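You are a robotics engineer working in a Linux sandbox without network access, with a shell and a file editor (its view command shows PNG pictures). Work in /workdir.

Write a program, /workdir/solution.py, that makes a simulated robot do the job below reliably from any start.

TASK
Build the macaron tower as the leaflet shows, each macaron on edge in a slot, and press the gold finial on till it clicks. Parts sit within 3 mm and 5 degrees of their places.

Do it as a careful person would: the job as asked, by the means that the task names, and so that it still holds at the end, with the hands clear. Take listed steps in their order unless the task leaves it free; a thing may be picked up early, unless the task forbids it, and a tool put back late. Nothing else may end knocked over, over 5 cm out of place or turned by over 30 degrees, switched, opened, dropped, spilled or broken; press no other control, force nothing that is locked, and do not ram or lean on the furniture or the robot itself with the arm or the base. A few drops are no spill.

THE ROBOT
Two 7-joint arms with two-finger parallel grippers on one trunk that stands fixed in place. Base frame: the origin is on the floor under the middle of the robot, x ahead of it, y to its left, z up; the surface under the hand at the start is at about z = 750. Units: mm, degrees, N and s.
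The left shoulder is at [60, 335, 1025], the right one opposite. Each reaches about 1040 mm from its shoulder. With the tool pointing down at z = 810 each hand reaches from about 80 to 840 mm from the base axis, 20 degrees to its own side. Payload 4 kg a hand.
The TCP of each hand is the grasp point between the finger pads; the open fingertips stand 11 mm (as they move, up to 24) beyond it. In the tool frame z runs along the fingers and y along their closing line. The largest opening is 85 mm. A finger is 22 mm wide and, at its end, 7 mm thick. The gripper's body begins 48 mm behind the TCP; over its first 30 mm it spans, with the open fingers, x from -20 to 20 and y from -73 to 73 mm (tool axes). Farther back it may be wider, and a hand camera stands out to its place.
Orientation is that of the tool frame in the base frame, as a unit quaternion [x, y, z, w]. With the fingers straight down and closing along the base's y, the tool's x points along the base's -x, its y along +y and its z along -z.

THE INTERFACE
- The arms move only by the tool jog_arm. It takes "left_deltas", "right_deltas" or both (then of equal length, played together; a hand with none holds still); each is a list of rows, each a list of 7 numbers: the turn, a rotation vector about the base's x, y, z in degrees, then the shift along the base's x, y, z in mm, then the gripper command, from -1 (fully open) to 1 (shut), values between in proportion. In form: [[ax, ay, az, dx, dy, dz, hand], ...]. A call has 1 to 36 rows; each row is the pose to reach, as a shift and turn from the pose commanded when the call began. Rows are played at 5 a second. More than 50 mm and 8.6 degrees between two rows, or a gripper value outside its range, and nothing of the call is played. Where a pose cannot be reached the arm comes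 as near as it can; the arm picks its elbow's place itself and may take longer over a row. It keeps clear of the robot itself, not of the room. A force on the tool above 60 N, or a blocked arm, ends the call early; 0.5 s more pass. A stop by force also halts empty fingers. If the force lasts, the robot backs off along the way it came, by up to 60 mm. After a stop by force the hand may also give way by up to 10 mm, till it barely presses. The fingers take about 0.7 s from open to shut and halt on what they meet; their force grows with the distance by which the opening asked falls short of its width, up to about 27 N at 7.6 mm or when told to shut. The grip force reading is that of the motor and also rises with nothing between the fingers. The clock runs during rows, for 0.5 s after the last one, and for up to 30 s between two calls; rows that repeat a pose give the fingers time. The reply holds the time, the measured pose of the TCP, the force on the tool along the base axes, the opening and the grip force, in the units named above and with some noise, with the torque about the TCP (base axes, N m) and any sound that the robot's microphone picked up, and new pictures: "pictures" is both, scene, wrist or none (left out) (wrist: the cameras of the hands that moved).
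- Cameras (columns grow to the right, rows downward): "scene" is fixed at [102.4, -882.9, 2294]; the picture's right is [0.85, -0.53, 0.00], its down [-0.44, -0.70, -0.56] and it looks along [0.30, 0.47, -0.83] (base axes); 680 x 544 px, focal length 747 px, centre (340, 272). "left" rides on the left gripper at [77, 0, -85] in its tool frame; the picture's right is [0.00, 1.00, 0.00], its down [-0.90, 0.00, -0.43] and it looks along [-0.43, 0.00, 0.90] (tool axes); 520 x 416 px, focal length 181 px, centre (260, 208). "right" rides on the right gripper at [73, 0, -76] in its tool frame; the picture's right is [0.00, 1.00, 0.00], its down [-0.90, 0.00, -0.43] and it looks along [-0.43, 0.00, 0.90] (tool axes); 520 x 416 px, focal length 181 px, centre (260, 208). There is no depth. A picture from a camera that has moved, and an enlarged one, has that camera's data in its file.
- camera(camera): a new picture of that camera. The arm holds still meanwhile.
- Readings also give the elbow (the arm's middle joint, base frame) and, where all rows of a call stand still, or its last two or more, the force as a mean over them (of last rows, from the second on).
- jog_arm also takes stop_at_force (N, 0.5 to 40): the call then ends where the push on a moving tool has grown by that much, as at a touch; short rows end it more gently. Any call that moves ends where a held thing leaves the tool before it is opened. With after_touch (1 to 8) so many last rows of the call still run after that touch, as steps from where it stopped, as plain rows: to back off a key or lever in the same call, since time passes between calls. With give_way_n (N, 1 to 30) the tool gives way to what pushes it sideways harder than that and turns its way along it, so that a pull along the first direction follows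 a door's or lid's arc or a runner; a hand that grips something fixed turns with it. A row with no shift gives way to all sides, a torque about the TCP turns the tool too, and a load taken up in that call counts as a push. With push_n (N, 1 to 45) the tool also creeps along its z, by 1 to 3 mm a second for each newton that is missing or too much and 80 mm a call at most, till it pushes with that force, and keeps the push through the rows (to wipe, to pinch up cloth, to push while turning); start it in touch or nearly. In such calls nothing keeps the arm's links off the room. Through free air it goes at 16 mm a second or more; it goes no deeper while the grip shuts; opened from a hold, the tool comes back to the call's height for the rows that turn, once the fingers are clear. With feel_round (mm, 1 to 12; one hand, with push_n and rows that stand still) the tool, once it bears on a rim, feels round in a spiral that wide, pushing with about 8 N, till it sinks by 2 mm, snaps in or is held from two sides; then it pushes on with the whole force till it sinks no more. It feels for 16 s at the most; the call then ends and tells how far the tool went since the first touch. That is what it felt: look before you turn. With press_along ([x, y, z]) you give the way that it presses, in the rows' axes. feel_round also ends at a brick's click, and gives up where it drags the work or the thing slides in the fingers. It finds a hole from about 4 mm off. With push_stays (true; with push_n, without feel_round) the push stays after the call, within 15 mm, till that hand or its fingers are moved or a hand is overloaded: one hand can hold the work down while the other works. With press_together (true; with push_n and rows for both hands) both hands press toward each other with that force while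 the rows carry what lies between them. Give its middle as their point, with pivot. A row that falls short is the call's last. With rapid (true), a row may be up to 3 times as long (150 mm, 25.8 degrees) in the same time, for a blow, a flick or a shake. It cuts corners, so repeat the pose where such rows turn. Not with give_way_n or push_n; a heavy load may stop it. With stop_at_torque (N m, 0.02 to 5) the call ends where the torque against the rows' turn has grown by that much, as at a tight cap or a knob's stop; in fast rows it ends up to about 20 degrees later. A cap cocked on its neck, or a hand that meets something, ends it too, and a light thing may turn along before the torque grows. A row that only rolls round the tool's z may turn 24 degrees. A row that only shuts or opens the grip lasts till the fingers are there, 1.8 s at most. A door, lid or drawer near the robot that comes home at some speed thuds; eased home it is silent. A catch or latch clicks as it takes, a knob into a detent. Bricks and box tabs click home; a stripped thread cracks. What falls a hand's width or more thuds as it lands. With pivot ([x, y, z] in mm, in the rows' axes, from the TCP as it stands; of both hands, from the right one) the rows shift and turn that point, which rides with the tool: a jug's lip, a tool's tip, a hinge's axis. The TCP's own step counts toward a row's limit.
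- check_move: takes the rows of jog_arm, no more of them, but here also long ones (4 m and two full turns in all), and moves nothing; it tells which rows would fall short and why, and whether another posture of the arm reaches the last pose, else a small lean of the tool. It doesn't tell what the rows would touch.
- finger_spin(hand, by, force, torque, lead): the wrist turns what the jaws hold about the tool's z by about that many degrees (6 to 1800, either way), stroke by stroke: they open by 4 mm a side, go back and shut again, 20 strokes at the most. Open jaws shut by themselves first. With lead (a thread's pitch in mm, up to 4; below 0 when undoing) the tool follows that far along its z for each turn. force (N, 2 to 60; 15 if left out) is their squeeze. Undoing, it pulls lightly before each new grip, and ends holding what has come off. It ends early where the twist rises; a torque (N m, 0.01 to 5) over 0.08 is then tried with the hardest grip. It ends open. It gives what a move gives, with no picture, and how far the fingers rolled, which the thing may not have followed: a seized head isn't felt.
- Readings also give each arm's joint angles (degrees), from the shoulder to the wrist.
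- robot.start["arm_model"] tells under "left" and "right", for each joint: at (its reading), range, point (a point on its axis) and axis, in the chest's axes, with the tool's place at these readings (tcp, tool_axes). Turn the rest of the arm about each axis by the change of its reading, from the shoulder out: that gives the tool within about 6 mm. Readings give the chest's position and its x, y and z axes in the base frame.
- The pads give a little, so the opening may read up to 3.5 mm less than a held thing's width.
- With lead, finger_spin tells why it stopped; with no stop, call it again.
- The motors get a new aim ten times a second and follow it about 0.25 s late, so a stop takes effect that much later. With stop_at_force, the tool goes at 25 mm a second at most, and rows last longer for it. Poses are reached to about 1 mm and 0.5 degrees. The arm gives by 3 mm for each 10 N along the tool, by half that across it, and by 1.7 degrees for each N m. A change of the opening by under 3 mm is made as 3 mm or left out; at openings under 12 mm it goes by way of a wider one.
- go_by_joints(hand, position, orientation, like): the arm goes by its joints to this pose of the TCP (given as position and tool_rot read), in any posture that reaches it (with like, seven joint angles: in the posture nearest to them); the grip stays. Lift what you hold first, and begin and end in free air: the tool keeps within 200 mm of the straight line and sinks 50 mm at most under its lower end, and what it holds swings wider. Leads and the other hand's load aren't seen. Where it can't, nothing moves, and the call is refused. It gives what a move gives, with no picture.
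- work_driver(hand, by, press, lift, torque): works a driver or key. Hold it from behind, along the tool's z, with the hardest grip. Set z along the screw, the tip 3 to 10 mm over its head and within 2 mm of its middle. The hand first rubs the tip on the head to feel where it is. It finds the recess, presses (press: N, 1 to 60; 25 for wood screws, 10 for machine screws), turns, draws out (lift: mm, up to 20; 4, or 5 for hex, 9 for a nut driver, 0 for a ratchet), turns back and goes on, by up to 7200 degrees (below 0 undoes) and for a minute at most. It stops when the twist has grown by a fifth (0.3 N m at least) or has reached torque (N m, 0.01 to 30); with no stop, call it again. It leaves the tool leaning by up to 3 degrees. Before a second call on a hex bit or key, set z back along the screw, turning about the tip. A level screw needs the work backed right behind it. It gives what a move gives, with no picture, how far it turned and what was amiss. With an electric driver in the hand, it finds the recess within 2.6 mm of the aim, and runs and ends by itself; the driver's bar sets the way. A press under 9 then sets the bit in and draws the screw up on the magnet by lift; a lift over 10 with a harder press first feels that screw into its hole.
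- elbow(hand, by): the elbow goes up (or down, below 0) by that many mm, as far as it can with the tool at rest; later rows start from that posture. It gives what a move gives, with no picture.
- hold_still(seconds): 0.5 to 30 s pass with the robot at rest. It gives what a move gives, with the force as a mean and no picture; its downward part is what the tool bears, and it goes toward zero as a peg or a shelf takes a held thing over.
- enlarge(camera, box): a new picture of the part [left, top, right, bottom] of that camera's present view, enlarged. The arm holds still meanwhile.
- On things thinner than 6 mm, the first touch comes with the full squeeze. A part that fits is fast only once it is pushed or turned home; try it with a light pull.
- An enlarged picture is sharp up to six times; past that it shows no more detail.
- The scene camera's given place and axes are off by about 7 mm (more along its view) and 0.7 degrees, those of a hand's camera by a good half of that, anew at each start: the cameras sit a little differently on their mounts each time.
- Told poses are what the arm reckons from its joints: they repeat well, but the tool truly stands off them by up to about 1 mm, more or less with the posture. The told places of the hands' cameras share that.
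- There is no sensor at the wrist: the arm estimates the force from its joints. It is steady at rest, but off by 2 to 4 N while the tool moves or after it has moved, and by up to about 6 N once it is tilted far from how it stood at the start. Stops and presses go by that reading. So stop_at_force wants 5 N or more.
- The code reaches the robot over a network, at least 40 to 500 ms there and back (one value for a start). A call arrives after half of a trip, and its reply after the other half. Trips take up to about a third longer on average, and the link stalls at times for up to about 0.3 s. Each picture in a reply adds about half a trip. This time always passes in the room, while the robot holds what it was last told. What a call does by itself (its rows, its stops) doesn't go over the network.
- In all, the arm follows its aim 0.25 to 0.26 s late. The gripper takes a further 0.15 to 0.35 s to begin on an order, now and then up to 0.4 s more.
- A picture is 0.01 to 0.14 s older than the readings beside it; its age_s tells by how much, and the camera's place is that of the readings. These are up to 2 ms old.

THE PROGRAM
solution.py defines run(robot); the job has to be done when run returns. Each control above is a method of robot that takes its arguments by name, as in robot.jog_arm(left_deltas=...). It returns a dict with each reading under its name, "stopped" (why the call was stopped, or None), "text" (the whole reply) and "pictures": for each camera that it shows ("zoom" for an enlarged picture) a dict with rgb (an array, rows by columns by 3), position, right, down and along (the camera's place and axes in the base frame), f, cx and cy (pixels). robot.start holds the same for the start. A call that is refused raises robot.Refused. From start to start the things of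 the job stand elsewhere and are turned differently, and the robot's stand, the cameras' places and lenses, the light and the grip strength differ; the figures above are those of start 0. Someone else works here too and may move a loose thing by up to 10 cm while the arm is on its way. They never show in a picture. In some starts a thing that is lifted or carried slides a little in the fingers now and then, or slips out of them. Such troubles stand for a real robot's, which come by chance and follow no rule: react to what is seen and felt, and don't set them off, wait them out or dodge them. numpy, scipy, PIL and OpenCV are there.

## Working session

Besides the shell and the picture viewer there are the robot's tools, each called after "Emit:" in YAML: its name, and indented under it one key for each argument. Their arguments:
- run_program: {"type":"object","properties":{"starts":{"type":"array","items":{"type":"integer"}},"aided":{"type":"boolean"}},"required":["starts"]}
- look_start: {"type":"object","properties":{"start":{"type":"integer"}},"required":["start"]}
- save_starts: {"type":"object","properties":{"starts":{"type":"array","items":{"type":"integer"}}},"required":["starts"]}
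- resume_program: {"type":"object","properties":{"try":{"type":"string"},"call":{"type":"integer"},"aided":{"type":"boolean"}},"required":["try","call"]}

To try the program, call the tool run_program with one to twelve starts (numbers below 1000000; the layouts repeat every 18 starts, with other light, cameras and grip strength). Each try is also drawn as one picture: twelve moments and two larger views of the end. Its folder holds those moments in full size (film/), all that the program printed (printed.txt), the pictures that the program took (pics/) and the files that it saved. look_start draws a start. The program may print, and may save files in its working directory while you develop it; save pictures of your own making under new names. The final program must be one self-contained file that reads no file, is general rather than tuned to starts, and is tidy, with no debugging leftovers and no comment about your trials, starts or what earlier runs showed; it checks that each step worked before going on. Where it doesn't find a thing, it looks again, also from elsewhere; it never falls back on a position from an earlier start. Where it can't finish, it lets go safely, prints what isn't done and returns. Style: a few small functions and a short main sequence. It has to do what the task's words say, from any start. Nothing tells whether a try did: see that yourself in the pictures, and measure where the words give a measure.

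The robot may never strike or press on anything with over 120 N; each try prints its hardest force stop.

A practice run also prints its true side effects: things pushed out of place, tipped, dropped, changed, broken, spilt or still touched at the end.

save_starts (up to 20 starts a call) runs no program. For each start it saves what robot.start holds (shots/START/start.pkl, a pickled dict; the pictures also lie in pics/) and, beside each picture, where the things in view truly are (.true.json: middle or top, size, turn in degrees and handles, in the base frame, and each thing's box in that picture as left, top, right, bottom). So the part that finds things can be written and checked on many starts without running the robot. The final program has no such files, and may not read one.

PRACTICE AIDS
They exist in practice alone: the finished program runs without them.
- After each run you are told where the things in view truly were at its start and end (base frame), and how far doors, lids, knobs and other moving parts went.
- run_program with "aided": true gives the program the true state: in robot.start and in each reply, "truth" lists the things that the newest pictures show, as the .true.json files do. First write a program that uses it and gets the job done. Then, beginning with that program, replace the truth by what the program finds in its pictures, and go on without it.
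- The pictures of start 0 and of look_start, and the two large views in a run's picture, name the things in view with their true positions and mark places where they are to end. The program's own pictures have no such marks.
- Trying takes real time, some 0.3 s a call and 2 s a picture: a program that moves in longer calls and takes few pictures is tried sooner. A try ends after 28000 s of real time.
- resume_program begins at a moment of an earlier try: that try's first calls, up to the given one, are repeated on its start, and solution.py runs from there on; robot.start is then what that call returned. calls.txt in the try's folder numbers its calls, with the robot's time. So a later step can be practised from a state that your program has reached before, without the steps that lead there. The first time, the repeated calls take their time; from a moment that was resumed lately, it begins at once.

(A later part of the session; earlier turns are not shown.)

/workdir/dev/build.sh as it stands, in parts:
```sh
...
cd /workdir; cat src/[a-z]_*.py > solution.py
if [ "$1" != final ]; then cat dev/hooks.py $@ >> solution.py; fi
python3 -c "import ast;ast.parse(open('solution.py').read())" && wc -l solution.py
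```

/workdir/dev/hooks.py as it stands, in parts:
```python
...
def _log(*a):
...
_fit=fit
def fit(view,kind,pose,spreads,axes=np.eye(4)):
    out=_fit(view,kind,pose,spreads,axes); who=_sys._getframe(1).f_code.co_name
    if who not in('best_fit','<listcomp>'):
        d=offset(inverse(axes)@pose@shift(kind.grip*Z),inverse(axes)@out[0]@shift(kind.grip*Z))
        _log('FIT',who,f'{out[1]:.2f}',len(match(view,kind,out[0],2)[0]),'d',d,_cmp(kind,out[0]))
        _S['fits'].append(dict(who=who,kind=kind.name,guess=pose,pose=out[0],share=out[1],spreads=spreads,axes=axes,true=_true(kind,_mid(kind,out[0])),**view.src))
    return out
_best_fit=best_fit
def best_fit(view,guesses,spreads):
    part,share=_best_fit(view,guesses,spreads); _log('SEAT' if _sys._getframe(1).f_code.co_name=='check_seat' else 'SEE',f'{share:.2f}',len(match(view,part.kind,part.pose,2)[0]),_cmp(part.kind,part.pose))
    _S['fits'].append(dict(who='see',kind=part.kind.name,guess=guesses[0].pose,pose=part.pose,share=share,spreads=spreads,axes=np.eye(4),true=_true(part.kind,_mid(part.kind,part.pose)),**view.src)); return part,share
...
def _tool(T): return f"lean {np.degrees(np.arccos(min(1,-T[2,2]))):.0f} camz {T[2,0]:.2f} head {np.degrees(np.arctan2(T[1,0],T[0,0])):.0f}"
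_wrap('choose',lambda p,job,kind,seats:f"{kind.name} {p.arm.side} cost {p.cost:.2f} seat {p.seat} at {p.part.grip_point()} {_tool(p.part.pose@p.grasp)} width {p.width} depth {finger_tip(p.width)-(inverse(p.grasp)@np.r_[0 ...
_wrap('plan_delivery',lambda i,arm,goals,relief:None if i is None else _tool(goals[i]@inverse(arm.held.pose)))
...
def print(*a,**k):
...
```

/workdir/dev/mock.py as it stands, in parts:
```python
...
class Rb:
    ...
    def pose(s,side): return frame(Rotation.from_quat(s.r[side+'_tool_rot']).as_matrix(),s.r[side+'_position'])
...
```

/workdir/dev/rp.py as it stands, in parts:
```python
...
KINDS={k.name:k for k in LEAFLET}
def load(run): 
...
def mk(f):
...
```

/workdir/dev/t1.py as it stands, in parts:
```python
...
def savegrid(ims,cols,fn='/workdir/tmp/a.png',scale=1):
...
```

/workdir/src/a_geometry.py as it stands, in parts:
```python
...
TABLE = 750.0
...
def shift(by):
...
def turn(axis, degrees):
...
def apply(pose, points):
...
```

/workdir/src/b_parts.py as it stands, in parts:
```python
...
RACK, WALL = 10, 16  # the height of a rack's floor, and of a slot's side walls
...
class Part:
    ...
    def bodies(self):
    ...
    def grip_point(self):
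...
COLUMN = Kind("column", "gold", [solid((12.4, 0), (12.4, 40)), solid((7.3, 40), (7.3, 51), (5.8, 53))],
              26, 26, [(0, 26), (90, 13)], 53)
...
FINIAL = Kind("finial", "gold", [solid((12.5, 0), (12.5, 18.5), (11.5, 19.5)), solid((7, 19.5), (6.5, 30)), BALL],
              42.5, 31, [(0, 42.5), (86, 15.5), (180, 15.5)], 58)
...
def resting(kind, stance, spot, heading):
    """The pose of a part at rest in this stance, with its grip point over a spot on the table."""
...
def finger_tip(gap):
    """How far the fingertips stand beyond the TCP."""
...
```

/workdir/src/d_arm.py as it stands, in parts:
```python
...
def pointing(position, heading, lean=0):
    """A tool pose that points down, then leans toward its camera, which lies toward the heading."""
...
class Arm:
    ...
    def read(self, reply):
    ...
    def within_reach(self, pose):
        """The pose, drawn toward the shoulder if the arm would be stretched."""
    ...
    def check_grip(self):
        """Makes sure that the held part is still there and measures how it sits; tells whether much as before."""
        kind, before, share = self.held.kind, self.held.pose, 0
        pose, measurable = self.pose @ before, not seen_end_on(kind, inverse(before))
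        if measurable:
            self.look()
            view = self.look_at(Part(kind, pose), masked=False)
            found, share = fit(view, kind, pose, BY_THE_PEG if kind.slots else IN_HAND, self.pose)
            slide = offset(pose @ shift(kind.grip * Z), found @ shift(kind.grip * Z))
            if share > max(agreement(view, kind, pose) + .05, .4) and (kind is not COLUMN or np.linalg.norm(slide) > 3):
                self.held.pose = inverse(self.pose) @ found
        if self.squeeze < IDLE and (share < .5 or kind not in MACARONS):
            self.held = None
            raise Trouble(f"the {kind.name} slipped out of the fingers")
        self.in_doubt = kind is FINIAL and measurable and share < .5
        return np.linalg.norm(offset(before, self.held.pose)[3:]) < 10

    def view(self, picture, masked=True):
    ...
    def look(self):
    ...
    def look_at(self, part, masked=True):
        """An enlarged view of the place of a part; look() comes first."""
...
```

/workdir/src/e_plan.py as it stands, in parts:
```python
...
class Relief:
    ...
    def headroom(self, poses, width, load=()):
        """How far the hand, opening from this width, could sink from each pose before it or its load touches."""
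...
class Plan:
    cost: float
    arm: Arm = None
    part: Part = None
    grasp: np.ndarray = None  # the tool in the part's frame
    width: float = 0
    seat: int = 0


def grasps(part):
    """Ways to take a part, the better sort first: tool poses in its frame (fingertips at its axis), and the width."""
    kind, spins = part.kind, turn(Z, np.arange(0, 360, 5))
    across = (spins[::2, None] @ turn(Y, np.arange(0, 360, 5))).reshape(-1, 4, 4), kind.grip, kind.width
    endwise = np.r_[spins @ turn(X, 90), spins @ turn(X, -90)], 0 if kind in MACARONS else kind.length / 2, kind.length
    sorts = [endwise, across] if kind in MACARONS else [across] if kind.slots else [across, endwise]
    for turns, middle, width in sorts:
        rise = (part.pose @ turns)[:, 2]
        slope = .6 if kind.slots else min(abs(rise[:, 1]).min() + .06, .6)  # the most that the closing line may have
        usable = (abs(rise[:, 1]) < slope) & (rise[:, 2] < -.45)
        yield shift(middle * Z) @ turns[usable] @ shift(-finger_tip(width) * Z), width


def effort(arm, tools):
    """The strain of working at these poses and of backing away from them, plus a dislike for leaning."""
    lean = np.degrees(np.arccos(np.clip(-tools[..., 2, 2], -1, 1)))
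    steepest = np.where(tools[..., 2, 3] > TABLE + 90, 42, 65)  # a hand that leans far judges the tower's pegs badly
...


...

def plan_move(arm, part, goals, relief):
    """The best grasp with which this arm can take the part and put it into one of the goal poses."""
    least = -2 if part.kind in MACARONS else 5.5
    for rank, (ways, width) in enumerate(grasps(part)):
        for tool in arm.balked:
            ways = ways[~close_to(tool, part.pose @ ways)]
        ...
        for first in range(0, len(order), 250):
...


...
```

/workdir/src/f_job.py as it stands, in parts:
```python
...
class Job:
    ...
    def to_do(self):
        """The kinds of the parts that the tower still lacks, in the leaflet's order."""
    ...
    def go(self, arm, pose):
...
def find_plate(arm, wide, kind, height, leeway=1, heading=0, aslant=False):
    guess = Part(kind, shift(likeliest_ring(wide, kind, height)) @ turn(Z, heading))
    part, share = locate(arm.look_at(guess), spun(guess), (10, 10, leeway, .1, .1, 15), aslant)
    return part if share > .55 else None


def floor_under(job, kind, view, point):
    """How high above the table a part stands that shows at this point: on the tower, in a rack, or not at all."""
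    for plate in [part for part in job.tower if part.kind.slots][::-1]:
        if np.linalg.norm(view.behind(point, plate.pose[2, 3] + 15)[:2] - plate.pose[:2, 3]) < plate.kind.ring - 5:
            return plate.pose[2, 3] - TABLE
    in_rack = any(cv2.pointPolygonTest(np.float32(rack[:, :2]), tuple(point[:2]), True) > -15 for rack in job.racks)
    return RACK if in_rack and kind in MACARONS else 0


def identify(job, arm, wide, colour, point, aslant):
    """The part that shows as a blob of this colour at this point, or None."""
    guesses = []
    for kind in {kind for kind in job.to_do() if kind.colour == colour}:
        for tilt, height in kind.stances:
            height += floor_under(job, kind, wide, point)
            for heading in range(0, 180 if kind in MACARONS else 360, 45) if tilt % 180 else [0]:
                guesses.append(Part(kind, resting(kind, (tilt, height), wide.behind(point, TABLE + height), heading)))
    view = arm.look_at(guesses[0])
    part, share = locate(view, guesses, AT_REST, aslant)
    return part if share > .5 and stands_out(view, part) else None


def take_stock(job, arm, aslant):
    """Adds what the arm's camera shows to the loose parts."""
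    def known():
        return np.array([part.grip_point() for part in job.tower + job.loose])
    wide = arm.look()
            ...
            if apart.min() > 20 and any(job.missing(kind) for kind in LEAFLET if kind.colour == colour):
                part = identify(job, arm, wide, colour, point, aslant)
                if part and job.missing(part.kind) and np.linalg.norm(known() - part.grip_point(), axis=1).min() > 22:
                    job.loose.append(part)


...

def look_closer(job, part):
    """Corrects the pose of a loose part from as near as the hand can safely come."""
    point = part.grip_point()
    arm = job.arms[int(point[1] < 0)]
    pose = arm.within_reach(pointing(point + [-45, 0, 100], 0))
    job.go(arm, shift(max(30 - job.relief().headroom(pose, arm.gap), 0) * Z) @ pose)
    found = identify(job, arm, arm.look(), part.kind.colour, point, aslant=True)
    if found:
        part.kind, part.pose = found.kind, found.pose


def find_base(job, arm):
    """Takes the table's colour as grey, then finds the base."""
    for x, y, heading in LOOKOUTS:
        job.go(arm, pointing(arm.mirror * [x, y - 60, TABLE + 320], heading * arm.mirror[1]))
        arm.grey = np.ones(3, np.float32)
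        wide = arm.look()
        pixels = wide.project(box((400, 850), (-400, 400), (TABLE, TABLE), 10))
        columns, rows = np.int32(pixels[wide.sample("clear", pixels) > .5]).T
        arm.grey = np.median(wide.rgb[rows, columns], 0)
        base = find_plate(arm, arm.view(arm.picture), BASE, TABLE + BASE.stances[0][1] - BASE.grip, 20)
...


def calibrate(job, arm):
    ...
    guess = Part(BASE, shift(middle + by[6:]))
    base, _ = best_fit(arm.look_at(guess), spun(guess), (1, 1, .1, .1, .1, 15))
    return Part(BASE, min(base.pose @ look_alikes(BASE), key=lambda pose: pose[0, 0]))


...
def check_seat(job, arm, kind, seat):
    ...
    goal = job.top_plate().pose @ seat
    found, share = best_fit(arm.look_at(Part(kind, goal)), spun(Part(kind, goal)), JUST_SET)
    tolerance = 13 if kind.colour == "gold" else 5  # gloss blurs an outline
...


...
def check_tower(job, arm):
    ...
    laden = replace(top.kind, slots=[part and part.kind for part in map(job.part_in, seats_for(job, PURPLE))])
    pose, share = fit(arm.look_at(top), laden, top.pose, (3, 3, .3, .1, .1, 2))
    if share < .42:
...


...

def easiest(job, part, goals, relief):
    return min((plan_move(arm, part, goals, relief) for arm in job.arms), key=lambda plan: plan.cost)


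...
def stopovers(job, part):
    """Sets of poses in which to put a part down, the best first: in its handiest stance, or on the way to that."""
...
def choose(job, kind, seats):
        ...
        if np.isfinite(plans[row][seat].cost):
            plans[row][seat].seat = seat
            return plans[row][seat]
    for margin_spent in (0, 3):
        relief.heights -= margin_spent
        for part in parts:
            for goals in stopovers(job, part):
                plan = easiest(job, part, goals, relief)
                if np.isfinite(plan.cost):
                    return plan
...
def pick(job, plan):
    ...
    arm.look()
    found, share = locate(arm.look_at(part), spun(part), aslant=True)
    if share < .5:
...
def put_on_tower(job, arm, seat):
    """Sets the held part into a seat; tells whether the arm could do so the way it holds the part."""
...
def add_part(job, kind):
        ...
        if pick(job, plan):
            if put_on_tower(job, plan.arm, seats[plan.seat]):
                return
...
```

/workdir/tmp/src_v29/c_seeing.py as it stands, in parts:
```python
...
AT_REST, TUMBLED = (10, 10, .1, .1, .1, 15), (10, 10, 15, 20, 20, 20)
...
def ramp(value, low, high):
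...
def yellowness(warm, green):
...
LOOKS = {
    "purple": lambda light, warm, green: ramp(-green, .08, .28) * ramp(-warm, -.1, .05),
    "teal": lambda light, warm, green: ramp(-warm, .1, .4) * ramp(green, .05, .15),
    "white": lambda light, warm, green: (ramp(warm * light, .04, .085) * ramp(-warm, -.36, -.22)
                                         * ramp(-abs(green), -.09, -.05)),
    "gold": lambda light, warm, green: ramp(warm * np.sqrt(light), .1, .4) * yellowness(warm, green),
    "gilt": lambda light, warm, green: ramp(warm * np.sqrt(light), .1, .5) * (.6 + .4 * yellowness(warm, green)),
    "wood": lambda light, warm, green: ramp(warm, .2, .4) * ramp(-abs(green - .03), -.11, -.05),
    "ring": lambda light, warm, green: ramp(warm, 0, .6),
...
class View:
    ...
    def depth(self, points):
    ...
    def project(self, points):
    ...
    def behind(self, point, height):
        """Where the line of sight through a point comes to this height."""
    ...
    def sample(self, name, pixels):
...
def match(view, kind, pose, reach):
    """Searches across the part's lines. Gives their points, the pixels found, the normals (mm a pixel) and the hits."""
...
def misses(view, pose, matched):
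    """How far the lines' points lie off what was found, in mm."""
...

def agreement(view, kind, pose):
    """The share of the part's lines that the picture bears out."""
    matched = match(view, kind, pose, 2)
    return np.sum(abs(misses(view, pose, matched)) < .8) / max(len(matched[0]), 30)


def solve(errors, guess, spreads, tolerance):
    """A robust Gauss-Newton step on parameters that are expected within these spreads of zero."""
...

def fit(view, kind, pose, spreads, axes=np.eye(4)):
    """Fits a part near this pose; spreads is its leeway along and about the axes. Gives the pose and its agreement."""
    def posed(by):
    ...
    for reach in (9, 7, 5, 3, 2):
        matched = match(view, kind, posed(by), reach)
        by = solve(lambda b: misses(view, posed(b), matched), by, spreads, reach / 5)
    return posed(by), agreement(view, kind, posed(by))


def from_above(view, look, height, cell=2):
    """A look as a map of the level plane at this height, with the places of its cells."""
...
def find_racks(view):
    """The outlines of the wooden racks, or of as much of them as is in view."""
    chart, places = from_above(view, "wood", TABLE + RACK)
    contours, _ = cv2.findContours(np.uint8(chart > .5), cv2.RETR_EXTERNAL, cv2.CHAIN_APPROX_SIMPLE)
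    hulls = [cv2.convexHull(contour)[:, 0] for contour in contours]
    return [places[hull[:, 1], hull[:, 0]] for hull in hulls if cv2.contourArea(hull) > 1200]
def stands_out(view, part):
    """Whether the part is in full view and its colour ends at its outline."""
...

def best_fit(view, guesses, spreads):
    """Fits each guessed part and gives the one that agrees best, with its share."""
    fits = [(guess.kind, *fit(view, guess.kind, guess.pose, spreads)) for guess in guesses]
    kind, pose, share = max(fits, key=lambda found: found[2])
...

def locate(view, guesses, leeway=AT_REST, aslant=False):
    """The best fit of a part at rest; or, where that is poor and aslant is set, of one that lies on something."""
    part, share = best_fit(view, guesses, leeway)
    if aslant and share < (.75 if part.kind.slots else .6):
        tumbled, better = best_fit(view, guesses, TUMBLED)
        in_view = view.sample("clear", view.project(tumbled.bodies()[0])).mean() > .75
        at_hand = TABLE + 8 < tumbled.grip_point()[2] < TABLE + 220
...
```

View /workdir/tmp/a.png

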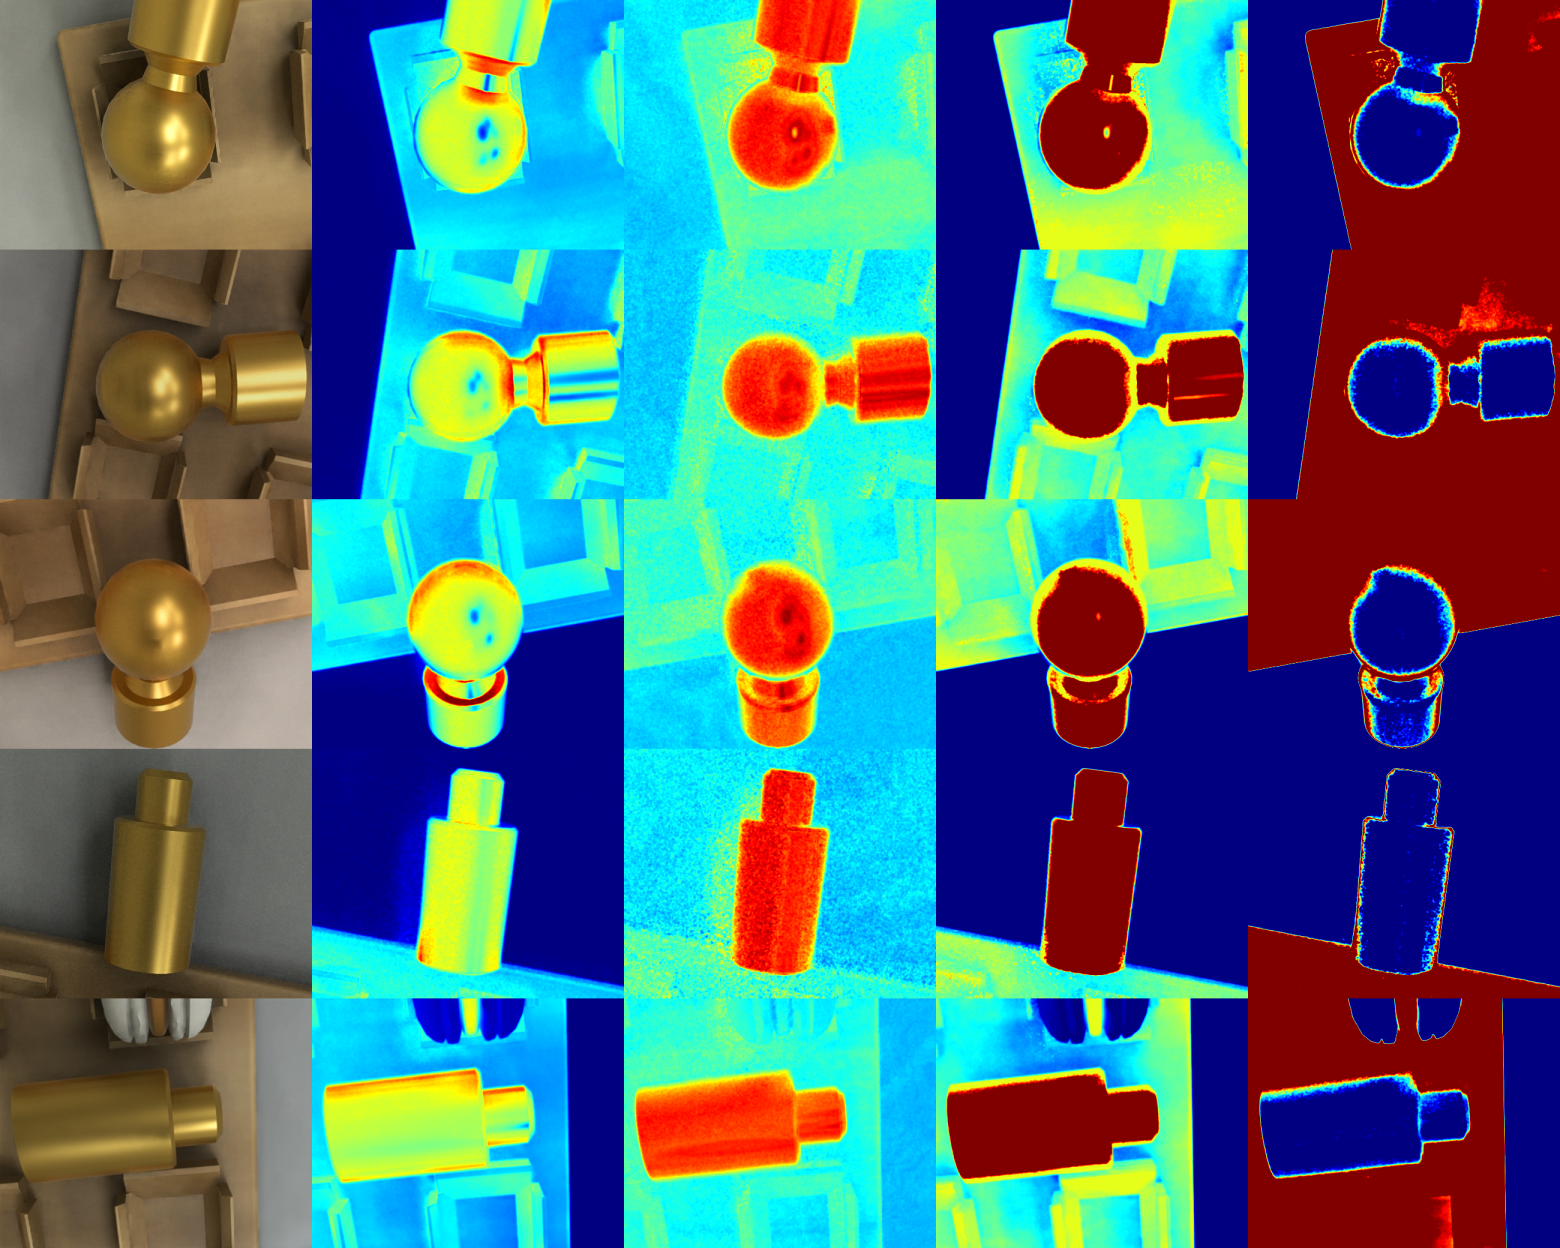

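```bash
cd /workdir; ls dev; ls -d runs/*/fits.pkl | sed 's/_start.*//' | sort | uniq -c | tail -30; nproc; head -12 dev/t1.py; cat dev/mock.py | head -70
```

```text
acc.py
ba0.py
build.sh
col0.py
cover.py
dbg.py
dr.sh
drop.py
drop2.py
ed.py
ends.py
exp_go.py
exp_go2.py
fin.py
full.py
geo1.py
geo2.py
gold.py
gr.py
grips.py
gshow.py
h.py
hooks.py
inhand.py
lg
lib0.py
lib1.py
low.py
mock.py
mockall.sh
plan_all.py
plan_test.py
q.py
rp.py
sheet.py
slides.py
sq.py
sum.py
survey_only.py
t1.py
t2.py
t3.py
tumb.py
wall.py
x1.py
yaw.py
      1 runs/009
      1 runs/010
      8 runs/011
      4 runs/012
      1 runs/013
      1 runs/014
      6 runs/015
      8 runs/025
      8 runs/026
      8 runs/030
      9 runs/031
      8 runs/032
      8 runs/033
      8 runs/034
     12 runs/035
     12 runs/037
     12 runs/038
     12 runs/039
      3 runs/040
      8 runs/041
      1 runs/044
      1 runs/046
      4 runs/049
      4 runs/051
      3 runs/054
      3 runs/055
     12 runs/062
2
import sys,pickle,glob
import numpy as np, cv2
for f in sorted(glob.glob('/workdir/src/[a-c]_*.py')): exec(compile(open(f).read(),f,'exec'))
np.set_printoptions(suppress=True,precision=2,linewidth=200)
def draw(view,kind,pose,rgb,label='',size=None):
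    im=np.ascontiguousarray(rgb.copy()); im[view.maps['clear']<.5]//=np.array([1,2,2],np.uint8); im[view.maps['clear']<.5]+=np.array([0,0,40],np.uint8)
    m=match(view,kind,pose,2); uv=view.project(apply(pose,m[0])); e=np.zeros(len(uv)); e[m[3]]=misses(view,pose,m)
    for p,h,x in zip(uv,m[3],e): cv2.circle(im,(int((p[0]-.5)*16),int((p[1]-.5)*16)),20,(255,0,0) if not h else (0,255,0) if abs(x)<.8 else (0,0,255),-1,cv2.LINE_AA,4)
    cv2.putText(im,label,(3,14),0,.5,(255,255,0),1); return im
import os
if os.path.exists("/workdir/tmp/a.png"): os.remove("/workdir/tmp/a.png")
def savegrid(ims,cols,fn='/workdir/tmp/a.png',scale=1):
"""flow test: python3 dev/mock.py starts... ; uses solution.py (with hooks)"""
import sys,os,glob,json,pickle
import numpy as np
os.makedirs('/workdir/tmp/mock',exist_ok=True); os.chdir('/workdir/tmp/mock')
G={}; exec(compile(open('/workdir/solution.py').read(),'solution.py','exec'),G); globals().update({k:v for k,v in G.items() if not k.startswith('__') and k!='print'})
def layout(s):
    T={}
    for fn in glob.glob(f'/workdir/shots/{s}/**/*.true.json',recursive=True):
        J=json.load(open(fn)); J=J if isinstance(J,list) else J['things']
        for t in J: T[t['name'],tuple(t.get('centre',t.get('middle')))]=t
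    return list(T.values())
KN={'tower base':BASE,'large tier':LARGE,'small tier':SMALL,'tower column':COLUMN,'tower finial':FINIAL,'purple macaron':PURPLE,'teal macaron':TEAL,'white macaron':WHITE}
class Rb:
    class Refused(Exception): pass
    def __init__(s,n):
        s.start=pickle.load(open(f'/workdir/shots/{n}/start.pkl','rb')); s.r={k:v for k,v in s.start.items() if k not in('pictures','arm_model')}; s.r['stopped']=None; s.r['truth']=layout(n)
        s.cam={}
        for side in('left','right'):
            p=s.start['pictures'][side]; s.cam[side]=inverse(s.pose(side))@frame(np.c_[p['right'],p['down'],p['along']],p['position'])
    def pose(s,side): return frame(Rotation.from_quat(s.r[side+'_tool_rot']).as_matrix(),s.r[side+'_position'])
    def put(s,side,T): s.r[side+'_position']=list(T[:3,3]); s.r[side+'_tool_rot']=list(Rotation.from_matrix(T[:3,:3]).as_quat())
    def go_by_joints(s,hand,position,orientation,like): s.put(hand,frame(Rotation.from_quat(orientation).as_matrix(),position)); return dict(s.r)
    def jog_arm(s,left_deltas=None,right_deltas=None,**k):
        side='left' if left_deltas else 'right'; rows=np.array(left_deltas or right_deltas); assert len(rows)<=36 and abs(rows[:,6]).max()<=1
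        d=np.diff(np.r_[np.zeros((1,7)),rows],axis=0); assert np.linalg.norm(d[:,:3],axis=1).max()<8.6 and np.linalg.norm(d[:,3:6],axis=1).max()<50
        row=rows[-1]; T=nudged(s.pose(side),np.r_[row[3:6],row[:3]]); o=(1-row[6])*42.5
        if o==0 and k.get('stop_at_force')==8: T[2,3]+=9
        s.put(side,T)
        w={6:15,17:26,22:31,25.3:26,39.3:40,49:58,44:53}.get(round(o,1)); s.r[side+'_finger_gap']=w or o; s.r[side+'_grip_force']=6 if w else 0
        return dict(s.r,**({'heard':'snap'} if k.get('push_n') else {}))
    def pic(s,side):
        T=s.pose(side)@s.cam[side]; return dict(s.start['pictures'][side],position=T[:3,3],right=T[:3,0],down=T[:3,1],along=T[:3,2])
    def camera(s,camera): return dict(s.r,pictures={camera:s.pic(camera)})
    def enlarge(s,camera,box): assert 0<=box[0]<box[2]<=520 and 0<=box[1]<box[3]<=416,box; return dict(s.r,pictures={'zoom':s.pic(camera)})
    def hold_still(s,seconds): return dict(s.r)
for n in map(int,sys.argv[1:]):
    if os.path.exists('log.txt'): os.remove('log.txt')
    parts=[];racks=[]
    for t in layout(n):
        k=KN.get(t['name']); c=np.array(t['centre'],float)
        if k is BASE: base=Part(BASE,min(resting(BASE,BASE.stances[0],c,t['yaw']-90)@look_alikes(BASE),key=lambda p:p[0,0]))
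        elif k in MACARONS: parts.append(Part(k,resting(k,(90,30),c,t['yaw']+90))); racks.append(apply(shift(c*[1,1,0]+760*Z)@turn(Z,t['yaw']),box((-38,38),(-32,32),(0,0))))
        elif k: parts.append(Part(k,resting(k,k.stances[0],c,t['yaw']-90)))
    if n==13: parts=[p for p in parts if p.kind is not FINIAL]+[Part(FINIAL,resting(FINIAL,FINIAL.stances[1],np.array([886,-363]),-88))]
    for k in (WHITE,FINIAL):
        while sum(p.kind is k for p in parts)<LEAFLET.count(k):
            spot=next(Relief([base]+parts,racks,[]).free_spots(60)); parts.append(Part(k,resting(k,k.stances[1],spot,n*50.)))
    def cal(job,arm): arm.grey=np.ones(3,np.float32); return base
    def stock(job,arm,a): job.loose=parts; job.racks=racks
    G['calibrate']=cal; G['take_stock']=stock; G['_fit']=lambda v,k,p,s,a=None:(p,.9)
    G['run'](Rb(n)); L=open('log.txt').read()
    print(n,'calls',G['_S']['n'],'picks',L.count('CHOOSE'),'troubles',L.count('TROUBLE'),L[L.find('Traceback'):][-600:] if 'Traceback' in L else ''); G['_S']['n']=0; G['_S']['fits']=[]
```

```bash
cd /workdir; cat > tmp/gilt.py <<'E'
import sys; sys.argv=sys.argv[:1]
exec(open('/workdir/dev/rp.py').read())
rng=np.random.default_rng(0)
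old=LOOKS['gilt']
def var(a,b): return lambda l,w,g: ramp(w*np.sqrt(l),.1,.5)*(.6+.4*np.maximum(yellowness(w,g),ramp(w,a,b)))
def var2(a,b): return lambda l,w,g: .6*ramp(w*np.sqrt(l),.1,.5)+.4*np.maximum(ramp(w*np.sqrt(l),.1,.5)*yellowness(w,g),ramp(w,a,b))
V={'old':old,'a':var(.68,.85),'b':var(.6,.9),'c':var2(.65,.9)}
data=[]
for r in sorted(glob.glob('/workdir/runs/03[789]_*')+glob.glob('/workdir/runs/0[456]*/')):
    r=r.rstrip('/').split('/')[-1]
    try: F=load(r)
    except Exception: continue
    F=[f for f in F if f['who']!='wide' and f['kind'] in('finial','column') and f['true'] and f['share']>.45]
    for i in rng.permutation(len(F))[:10]: data.append(F[i])
print(len(data))
R={}
for f in data:
    try: v,rgb=mk(f)
    except Exception as e: continue
    k=KINDS[f['kind']]; z={'column':26.5,'finial':29}[k.name]
    if np.linalg.norm(apply(f['pose'],z*Z)-f['true']['centre'])>12: continue
    for name,fn in V.items():
        LOOKS['gilt']=fn; v.maps.pop('gilt',None)
        T,s=fit(v,k,f['pose'] if f['who']=='see' else f['guess'],f['spreads'],f['axes'])
        R.setdefault((f['who'],k.name),{}).setdefault(name,[]).append([s,np.linalg.norm(apply(T,z*Z)-f['true']['centre']),abs(np.degrees(np.arccos(min(1,T[2,2])))-f['true']['tilt'])])
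for key_,d in R.items():
    for name,a in d.items():
        a=np.array(a); print(key_,name,len(a),'share',a[:,0].mean().round(3),np.percentile(a[:,0],5).round(2),'err',a[:,1].mean().round(2),np.percentile(a[:,1],95).round(2),'tilt',a[:,2].mean().round(2),np.percentile(a[:,2],95).round(1))
E
time python3 tmp/gilt.py
```

```text
741
('check_grip', 'column') old 313 share 0.839 0.62 err 1.4 2.62 tilt 1.37 2.5
('check_grip', 'column') a 313 share 0.841 0.62 err 1.4 2.61 tilt 1.38 2.5
('check_grip', 'column') b 313 share 0.842 0.62 err 1.4 2.61 tilt 1.38 2.5
('check_grip', 'column') c 313 share 0.847 0.62 err 1.39 2.6 tilt 1.41 2.6
('see', 'column') old 393 share 0.967 0.86 err 1.35 2.38 tilt 0.45 1.5
('see', 'column') a 393 share 0.967 0.86 err 1.34 2.38 tilt 0.42 1.5
('see', 'column') b 393 share 0.968 0.86 err 1.35 2.38 tilt 0.43 1.5
('see', 'column') c 393 share 0.967 0.86 err 1.34 2.38 tilt 0.43 1.5
('check_grip', 'finial') old 9 share 0.912 0.82 err 1.21 1.99 tilt 0.72 1.0
('check_grip', 'finial') a 9 share 0.905 0.82 err 1.21 2.01 tilt 0.7 1.0
('check_grip', 'finial') b 9 share 0.903 0.82 err 1.21 2.02 tilt 0.65 0.9
('check_grip', 'finial') c 9 share 0.896 0.83 err 1.21 2.01 tilt 0.66 1.0
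('see', 'finial') old 5 share 0.975 0.96 err 1.52 1.75 tilt 0.0 0.0
('see', 'finial') a 5 share 0.975 0.96 err 1.52 1.75 tilt 0.0 0.0
('see', 'finial') b 5 share 0.975 0.96 err 1.52 1.75 tilt 0.0 0.0
('see', 'finial') c 5 share 0.975 0.96 err 1.52 1.75 tilt 0.0 0.0
real	1m4.497s
user	0m47.684s
sys	0m0.978s
```

```bash
cd /workdir; cat > tmp/gilt2.py <<'E'
import sys; sys.argv=sys.argv[:1]
exec(open('/workdir/dev/rp.py').read())
old=LOOKS['gilt']
def var(a,b): return lambda l,w,g: ramp(w*np.sqrt(l),.1,.5)*(.6+.4*np.maximum(yellowness(w,g),ramp(w,a,b)))
def var2(a,b): return lambda l,w,g: .6*ramp(w*np.sqrt(l),.1,.5)+.4*np.maximum(ramp(w*np.sqrt(l),.1,.5)*yellowness(w,g),ramp(w,a,b))
V={'old':old,'a':var(.68,.85),'b':var(.6,.9),'c':var2(.65,.9)}
for s,k,p in [(8,FINIAL,(528,-3,781)),(16,FINIAL,(624,-118,775)),(0,FINIAL,(461,-291,777)),(3,COLUMN,(495,-333,773))]:
    F=[f for f in load(f'062_start{s}') if f['who']=='see' and f['kind'] in('finial','column') and np.linalg.norm(p[:2]-f['pose'][:2,3])<60]
    seen=[]
    for f in F[::-1]:
        if any(np.linalg.norm(f['tool'][:3,3]-q)<30 for q in seen): continue
        seen.append(f['tool'][:3,3]); v,rgb=mk(f); pt=Part(KINDS[f['kind']],f['pose']).grip_point(); out=f"{s} d {v.depth(pt):.0f}"
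        for name,fn in V.items():
            LOOKS['gilt']=fn; v.maps.pop('gilt',None)
            G=[Part(k,resting(k,(t,h+fl),v.behind(pt,TABLE+h+fl),hd)) for t,h in k.stances for fl in(0,RACK) for hd in (range(0,360,45) if t%180 else [0])]
            part,sh=locate(v,G,AT_REST,True); z={'column':26.5,'finial':29}[k.name]
            out+=f" | {name} {sh:.2f} {np.round(apply(part.pose,z*Z)-p).astype(int)} t{np.degrees(np.arccos(np.clip(part.pose[2,2],-1,1))):.0f}"
        print(out)
E
time python3 tmp/gilt2.py
```

```text
8 d 176 | old 0.83 [-1 -2 -6] t86 | a 0.67 [-2 -2 -6] t86 | b 0.67 [-2 -2 -6] t86 | c 0.67 [-2 -2 -6] t86
8 d 340 | old 0.82 [  0  -1 -16] t86 | a 0.96 [ 0 -1 -6] t86 | b 0.91 [ 0 -1 -6] t86 | c 0.93 [ 0 -1 -6] t86
16 d 182 | old 0.75 [ -2   0 -10] t86 | a 0.88 [ 0 -1  0] t86 | b 0.88 [ 0 -1  0] t86 | c 0.88 [ 0 -1  0] t86
16 d 365 | old 0.86 [2 1 0] t86 | a 0.83 [1 1 0] t86 | b 0.82 [1 1 0] t86 | c 0.85 [1 1 0] t86
16 d 308 | old 0.60 [2 2 0] t86 | a 0.82 [1 2 0] t86 | b 0.79 [1 2 0] t86 | c 0.82 [1 2 0] t86
16 d 282 | old 0.49 [ 5 -3  0] t86 | a 0.50 [ 13 -10   0] t86 | b 0.43 [ 13 -10   0] t86 | c 0.45 [ 13 -10   0] t86
16 d 402 | old 0.44 [ 1 -5  0] t86 | a 0.40 [-1 -5  0] t86 | b 0.38 [-1 -5  0] t86 | c 0.41 [-1 -5  0] t86
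0 d 184 | old 0.64 [-6  0 -2] t86 | a 1.00 [0 0 1] t56 | b 0.60 [13  0  2] t0 | c 1.00 [ 9  1 -6] t9
0 d 361 | old 0.60 [ -8   0 -12] t86 | a 0.76 [13  0  2] t0 | b 0.76 [13  0  2] t0 | c 0.78 [13  0  2] t0
0 d 476 | old 0.53 [ -7 -10 -12] t86 | a 0.53 [ -7 -10 -12] t86 | b 0.53 [ -7 -10 -12] t86 | c 0.53 [ -7 -10 -12] t86
3 d 195 | old 0.50 [ 1 -9  0] t90 | a 0.97 [0 1 4] t97 | b 1.00 [0 1 4] t97 | c 0.97 [0 1 4] t98
3 d 485 | old 0.76 [ -2  -9 -10] t90 | a 0.97 [-1  0  0] t90 | b 0.97 [-1  0  0] t90 | c 0.97 [-1  0  0] t90
3 d 366 | old 0.91 [-1  1  0] t90 | a 0.91 [-1  1  0] t90 | b 0.87 [-1  1  0] t90 | c 0.91 [-1  1  0] t90
real	0m19.933s
user	0m20.062s
sys	0m0.060s
```

```bash
cd /workdir; cp -r src tmp/src_v30; python3 - <<'E'
import re
def sub(fn,a,b,n=1):
    s=open(fn).read(); assert s.count(a)>=1,(fn,a); assert n==0 or s.count(a)==n,(fn,a,s.count(a)); open(fn,'w').write(s.replace(a,b))
C='src/c_seeing.py'; D='src/d_arm.py'; E='src/e_plan.py'; F='src/f_job.py'
sub(C,'''    "gilt": lambda light, warm, green: ramp(warm * np.sqrt(light), .1, .5) * (.6 + .4 * yellowness(warm, green)),
''','''    "gilt": lambda light, warm, green: (ramp(warm * np.sqrt(light), .1, .5)
                                        * (.6 + .4 * np.maximum(yellowness(warm, green), ramp(warm, .68, .85)))),
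''')
sub(C,'''def agreement(view, kind, pose):
    """The share of the part's lines that the picture bears out."""
    matched = match(view, kind, pose, 2)
    return np.sum(abs(misses(view, pose, matched)) < .8) / max(len(matched[0]), 30)
''','''def agreement(views, kind, pose):
    """The share of the part's lines that the pictures bear out."""
    matches = [(view, match(view, kind, pose, 2)) for view in views]
    return np.mean([np.sum(abs(misses(view, pose, found)) < .8) / max(len(found[0]), 30) for view, found in matches])
''')
sub(C,'def fit(view, kind','def fit(views, kind')
sub(C,'''        matched = match(view, kind, posed(by), reach)
        by = solve(lambda b: misses(view, posed(b), matched), by, spreads, reach / 5)
    return posed(by), agreement(view, kind, posed(by))
''','''        matches = [(view, match(view, kind, posed(by), reach)) for view in views]
        by = solve(lambda b: np.hstack([misses(view, posed(b), found) for view, found in matches]), by, spreads, reach / 5)
    return posed(by), agreement(views, kind, posed(by))
''')
sub(C,'''    chart, places = from_above(view, "wood", TABLE + RACK)
    contours, _ = cv2.findContours(np.uint8(chart > .5), cv2.RETR_EXTERNAL, cv2.CHAIN_APPROX_SIMPLE)
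''','''    (wood, places), (gold, _) = (from_above(view, look, TABLE + RACK) for look in ("wood", "gold"))
    chart = np.uint8((wood > .5) & (maximum_filter(gold, 5) < .7))  # the rim of a gold part looks like wood
    contours, _ = cv2.findContours(chart, cv2.RETR_EXTERNAL, cv2.CHAIN_APPROX_SIMPLE)
''')
sub(C,'def best_fit(view, guesses','def best_fit(views, guesses')
sub(C,'*fit(view, guess.kind','*fit(views, guess.kind')
sub(C,'def locate(view, guesses, leeway=AT_REST, aslant=False):','def locate(views, guesses, leeway=AT_REST, aslant=False):')
sub(C,'best_fit(view, guesses, leeway)','best_fit(views, guesses, leeway)')
sub(C,'best_fit(view, guesses, TUMBLED)','best_fit(views, guesses, TUMBLED)')
sub(C,'in_view = view.sample("clear", view.project(tumbled.bodies()[0])).mean() > .75','in_view = all(view.sample("clear", view.project(tumbled.bodies()[0])).mean() > .75 for view in views)')
sub(D,'fit(view, kind, pose, BY','fit([view], kind, pose, BY')
sub(D,'agreement(view, kind, pose)','agreement([view], kind, pose)')
sub(F,'locate(arm.look_at(guess), spun','locate([arm.look_at(guess)], spun')
sub(F,'best_fit(arm.look_at(guess), spun','best_fit([arm.look_at(guess)], spun')
sub(F,'best_fit(arm.look_at(Part(kind, goal)), spun','best_fit([arm.look_at(Part(kind, goal))], spun')
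sub(F,'fit(arm.look_at(top), laden','fit([arm.look_at(top)], laden')
sub(F,'locate(arm.look_at(part), spun','locate([arm.look_at(part)], spun')
sub(F,'locate(view, guesses, AT_REST','locate([view], guesses, AT_REST')
E
cat > tmp/racks.py <<'E'
import sys; sys.argv=sys.argv[:1]
exec(open('/workdir/dev/rp.py').read())
def old_racks(view):
    chart, places = from_above(view, "wood", TABLE + RACK)
    contours, _ = cv2.findContours(np.uint8(chart > .5), cv2.RETR_EXTERNAL, cv2.CHAIN_APPROX_SIMPLE)
    hulls = [cv2.convexHull(contour)[:, 0] for contour in contours]
    return [places[hull[:, 1], hull[:, 0]] for hull in hulls if cv2.contourArea(hull) > 1200]
ims=[]
for s,p in [(8,(528,-3)),(16,(624,-118)),(0,(461,-291)),(17,(579,-185)),(11,(764,334)),(15,(639,238)),(3,(495,-333)),(10,(738,74))]:
    F=[f for f in load(f'062_start{s}') if f['who']=='wide' and f['caller']=='take_stock'][-4:]
    best=max(F,key=lambda f:-np.linalg.norm(f['tool'][:2,3]-p)); v,rgb=mk(best)
    g=np.stack(np.meshgrid(np.arange(-130,130,1/1.5)+p[0],np.arange(-130,130,1/1.5)+p[1],[760],indexing='ij'),-1)[:,:,0]; px=v.project(g)
    im=np.ascontiguousarray(cv2.remap(rgb,np.float32(px[...,0]-.5),np.float32(px[...,1]-.5),cv2.INTER_LINEAR))
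    for f in F:
        v,_=mk(f)
        for fn,c in((old_racks,(255,0,0)),(find_racks,(0,255,0))):
            for r in fn(v): cv2.polylines(im,[np.int32((r[:,:2]-p+130)[:,::-1]*1.5)],True,c,1)
    ims.append(im)
savegrid(ims,4)
E
python3 tmp/racks.py
```

```text
(no output)
```

View /workdir/tmp/a.png

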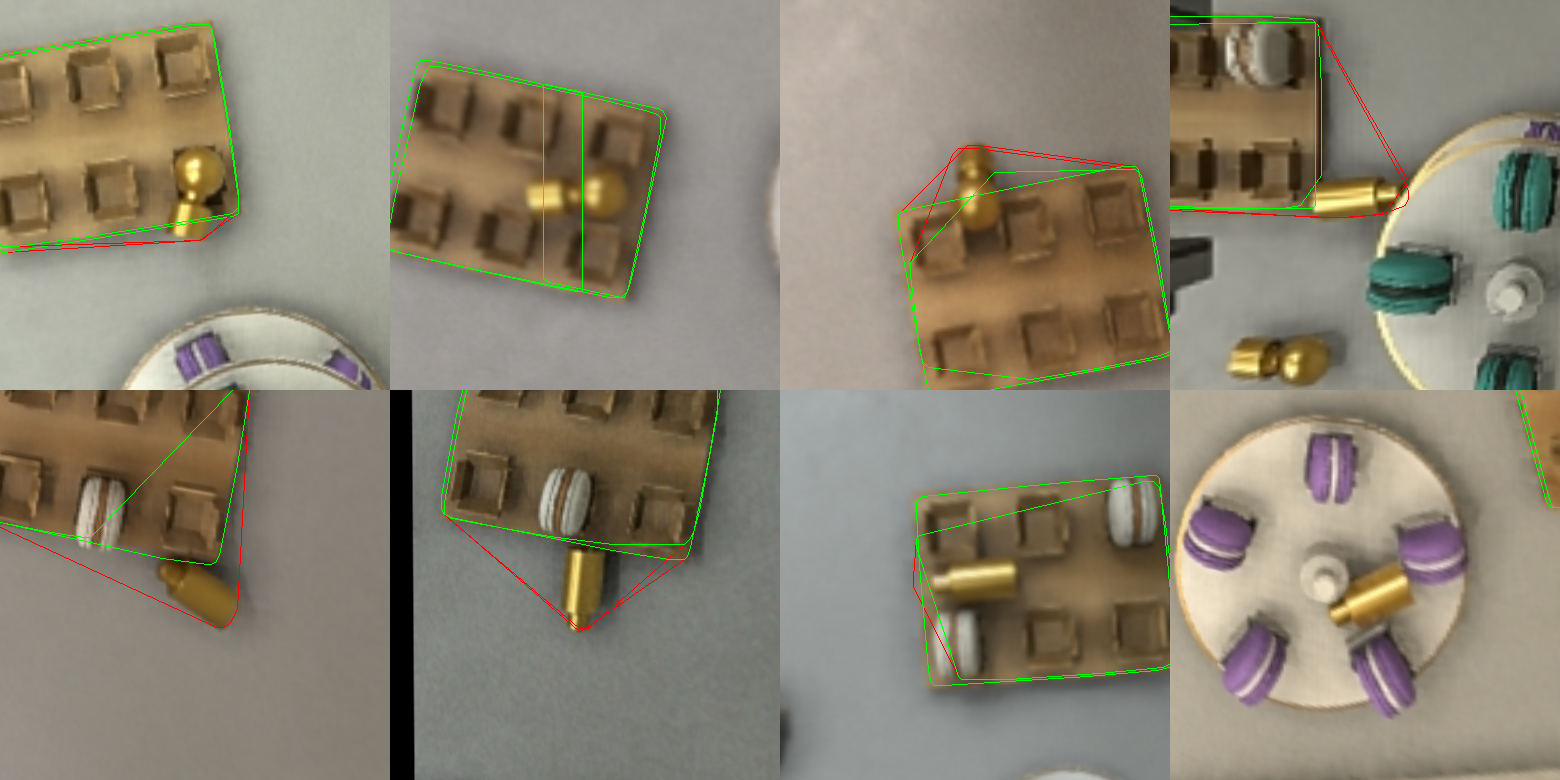

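```bash
cd /workdir; cat > tmp/ed.py <<'E'
def sub(fn,a,b,n=1):
    s=open(fn).read(); assert s.count(a)>=1,(fn,a); assert n==0 or s.count(a)==n,(fn,a,s.count(a)); open(fn,'w').write(s.replace(a,b))
def between(fn,a,b,new):
    s=open(fn).read(); i=s.index(a); j=s.index(b,i); open(fn,'w').write(s[:i]+new+s[j:])
A='src/a_geometry.py'; B='src/b_parts.py'; C='src/c_seeing.py'; D='src/d_arm.py'; E='src/e_plan.py'; F='src/f_job.py'; H='dev/hooks.py'
E
python3 - <<'EOF'
exec(open('tmp/ed.py').read())
between(F,'def floor_under','def take_stock','''def floor_under(job, kind, view, point):
    """How high above the table a part stands that shows at this point: on the tower, in a rack, or not at all."""
    for plate in [part for part in job.tower if part.kind.slots][::-1]:
        if np.linalg.norm(view.behind(point, plate.pose[2, 3] + 15)[:2] - plate.pose[:2, 3]) < plate.kind.ring - 5:
            return plate.pose[2, 3] - TABLE
    inside = [cv2.pointPolygonTest(np.float32(rack[:, :2]), tuple(point[:2]), True) for rack in job.racks]
    return RACK if max(inside, default=-np.inf) > (-15 if kind in MACARONS else 3) else 0


def guesses_at(job, view, colour, point):
    """The ways in which a part may be resting that shows as a blob of this colour at this point."""
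    guesses = []
    for kind in {kind for kind in job.to_do() if kind.colour == colour}:
        for tilt, height in kind.stances:
            height += floor_under(job, kind, view, point)
            for heading in range(0, 180 if kind in MACARONS else 360, 45) if tilt % 180 else [0]:
                guesses.append(Part(kind, resting(kind, (tilt, height), view.behind(point, TABLE + height), heading)))
    return guesses


def identify(views, guesses, aslant):
    part, share = locate(views, guesses, AT_REST, aslant)
    return part if share > .5 and stands_out(views[0], part) else None


''')
sub(F,'''                part = identify(job, arm, wide, colour, point, aslant)
''','''                guesses = guesses_at(job, wide, colour, point)
                part = identify([arm.look_at(guesses[0])], guesses, aslant)
''')
between(F,'def look_closer','def find_base','''def look_closer(job, part):
    """Corrects the pose of a loose part by two views, from as near as the hand can safely come."""
    point, relief, views = part.grip_point(), job.relief(), []
    arm = job.arms[int(point[1] < 0)]
    for aside in np.copysign(90, point[1] - job.tower[0].pose[1, 3]) * np.array([0, 1, -1, -2]):
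        pose = arm.within_reach(pointing(point + [-45, aside, 100], 0))
        too_low = max(30 - relief.headroom(pose, arm.gap), 0)
        if too_low < 200 and len(views) < 2:
            job.go(arm, shift(too_low * Z) @ pose)
            arm.look()
            views.append(arm.look_at(part))
    while views:
        found = identify(views, guesses_at(job, views[0], part.kind.colour, point), aslant=True)
        if found:
            part.kind, part.pose = found.kind, found.pose
            return
        views.pop()


''')
between(E,'def grasps','def effort','''def grasps(part, cramped):
    """Ways to take a part, the better sort first: tool poses in its frame (fingertips at its axis), and the width.
    A cramped gold part may also be taken by its foot, and with one finger higher than the other."""
    kind, spins = part.kind, turn(Z, np.arange(0, 360, 5))
    all_round = (spins[::2, None] @ turn(Y, np.arange(0, 360, 5))).reshape(-1, 4, 4)
    across, by_the_foot = (all_round, kind.grip, kind.width), (all_round, 11, COLUMN.width)
    endwise = np.r_[spins @ turn(X, 90), spins @ turn(X, -90)], 0 if kind in MACARONS else kind.length / 2, kind.length
    sorts = [endwise, across] if kind in MACARONS else [across] if kind.slots else [across, endwise]
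    for turns, middle, width in sorts + [by_the_foot] * cramped:
        rise = (part.pose @ turns)[:, 2]
        slope = .6 if kind.slots or cramped else min(abs(rise[:, 1]).min() + .06, .6)  # of the closing line, at most
        usable = (abs(rise[:, 1]) < slope) & (rise[:, 2] < -.45)
        yield shift(middle * Z) @ turns[usable] @ shift(-finger_tip(width) * Z), width


''')
sub(E,'''def plan_move(arm, part, goals, relief):
    """The best grasp with which this arm can take the part and put it into one of the goal poses."""
    least = -2 if part.kind in MACARONS else 5.5
    for rank, (ways, width) in enumerate(grasps(part)):
''','''def plan_move(arm, part, goals, relief, concession):
    """The best grasp with which this arm can take the part and put it into one of the goal poses.
    The concession is how much shallower than usual the grip on a gold part may be."""
    concession *= part.kind.colour == "gold"
    least = -2 if part.kind in MACARONS else 5.5 - concession
    for rank, (ways, width) in enumerate(grasps(part, cramped=concession > 0)):
''')
sub(E,'    seat: int = 0\n','    seat: np.ndarray = None  # where on the top plate the part goes, unless to the table first\n')
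sub(F,'''def easiest(job, part, goals, relief):
    return min((plan_move(arm, part, goals, relief) for arm in job.arms), key=lambda plan: plan.cost)
''','''def easiest(job, part, goals, relief, concession=0):
    return min((plan_move(arm, part, goals, relief, concession) for arm in job.arms), key=lambda plan: plan.cost)
''')
sub(F,'''            plans[row][seat].seat = seat
            return plans[row][seat]
    for margin_spent in (0, 3):
        relief.heights -= margin_spent
        for part in parts:
            for goals in stopovers(job, part):
                plan = easiest(job, part, goals, relief)
''','''            return replace(plans[row][seat], seat=seats[seat])
    for margin_spent, concession in (0, 0), (0, 1), (0, 4), (3, 0), (0, 4), (0, 9):
        relief.heights -= margin_spent
        for part in parts:
            for goals in stopovers(job, part):
                plan = easiest(job, part, goals, relief, concession)
''')
sub(F,'if put_on_tower(job, plan.arm, seats[plan.seat]):','if plan.seat is not None and put_on_tower(job, plan.arm, plan.seat):')
sub(H,'''def fit(view,kind,pose,spreads,axes=np.eye(4)):
    out=_fit(view,kind,pose,spreads,axes);''','''def fit(views,kind,pose,spreads,axes=np.eye(4)):
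    view=views[0]; out=_fit(views,kind,pose,spreads,axes);''')
sub(H,'''def best_fit(view,guesses,spreads):
    part,share=_best_fit(view,guesses,spreads); _log('SEAT' if _sys._getframe(1).f_code.co_name=='check_seat' else 'SEE',''','''def best_fit(views,guesses,spreads):
    view=views[0]; part,share=_best_fit(views,guesses,spreads); _log('SEAT' if _sys._getframe(1).f_code.co_name=='check_seat' else 'SEE' if len(views)==1 else 'SEE2',''')
sub(H,'seat {p.seat} at','seat {p.seat is not None} mid {p.grasp[2,3]:.0f} at')
sub('dev/rp.py','fit(v,k,','fit([v],k,')
EOF
cat > tmp/rackreg.py <<'E'
import sys; sys.argv=sys.argv[:1]
exec(open('/workdir/dev/rp.py').read())
def old_racks(view):
    chart, places = from_above(view, "wood", TABLE + RACK)
    contours, _ = cv2.findContours(np.uint8(chart > .5), cv2.RETR_EXTERNAL, cv2.CHAIN_APPROX_SIMPLE)
    hulls = [cv2.convexHull(contour)[:, 0] for contour in contours]
    return [places[hull[:, 1], hull[:, 0]] for hull in hulls if cv2.contourArea(hull) > 1200]
out=[]
for r in sorted(glob.glob('/workdir/runs/03[5789]_*/fits.pkl')+glob.glob('/workdir/runs/0[456]*/fits.pkl')):
    r=r.split('/')[-2]
    F=[f for f in load(r) if f['who']=='wide' and f['caller']=='take_stock'][:4]; M=np.zeros((2,1200,1800),np.uint8)
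    try:
      for f in F:
        v,_=mk(f)
        for m,fn in zip(M,(old_racks,find_racks)):
            for k in fn(v): cv2.fillConvexPoly(m,np.int32(k[:,:2]+[0,900])[:,::-1].copy(),1)
    except Exception as e: continue
    if F: out.append((round(M[1].sum()/max(M[0].sum(),1),3),r,int(M[0].sum()),int(M[1].sum())))
print(len(out),sorted(out)[:8],np.median([o[0] for o in out]))
E
python3 tmp/rackreg.py; dev/build.sh
```

```text
87 [(np.float64(0.985), '062_start8', 44610, 43959), (np.float64(0.999), '041_start57', 43106, 43045), (np.float64(1.0), '035_start54', 43786, 43786), (np.float64(1.0), '035_start55', 43357, 43357), (np.float64(1.0), '035_start56', 43286, 43286), (np.float64(1.0), '035_start57', 43149, 43149), (np.float64(1.0), '035_start58', 43818, 43818), (np.float64(1.0), '035_start59', 43835, 43835)] 1.0
1352 solution.py
```

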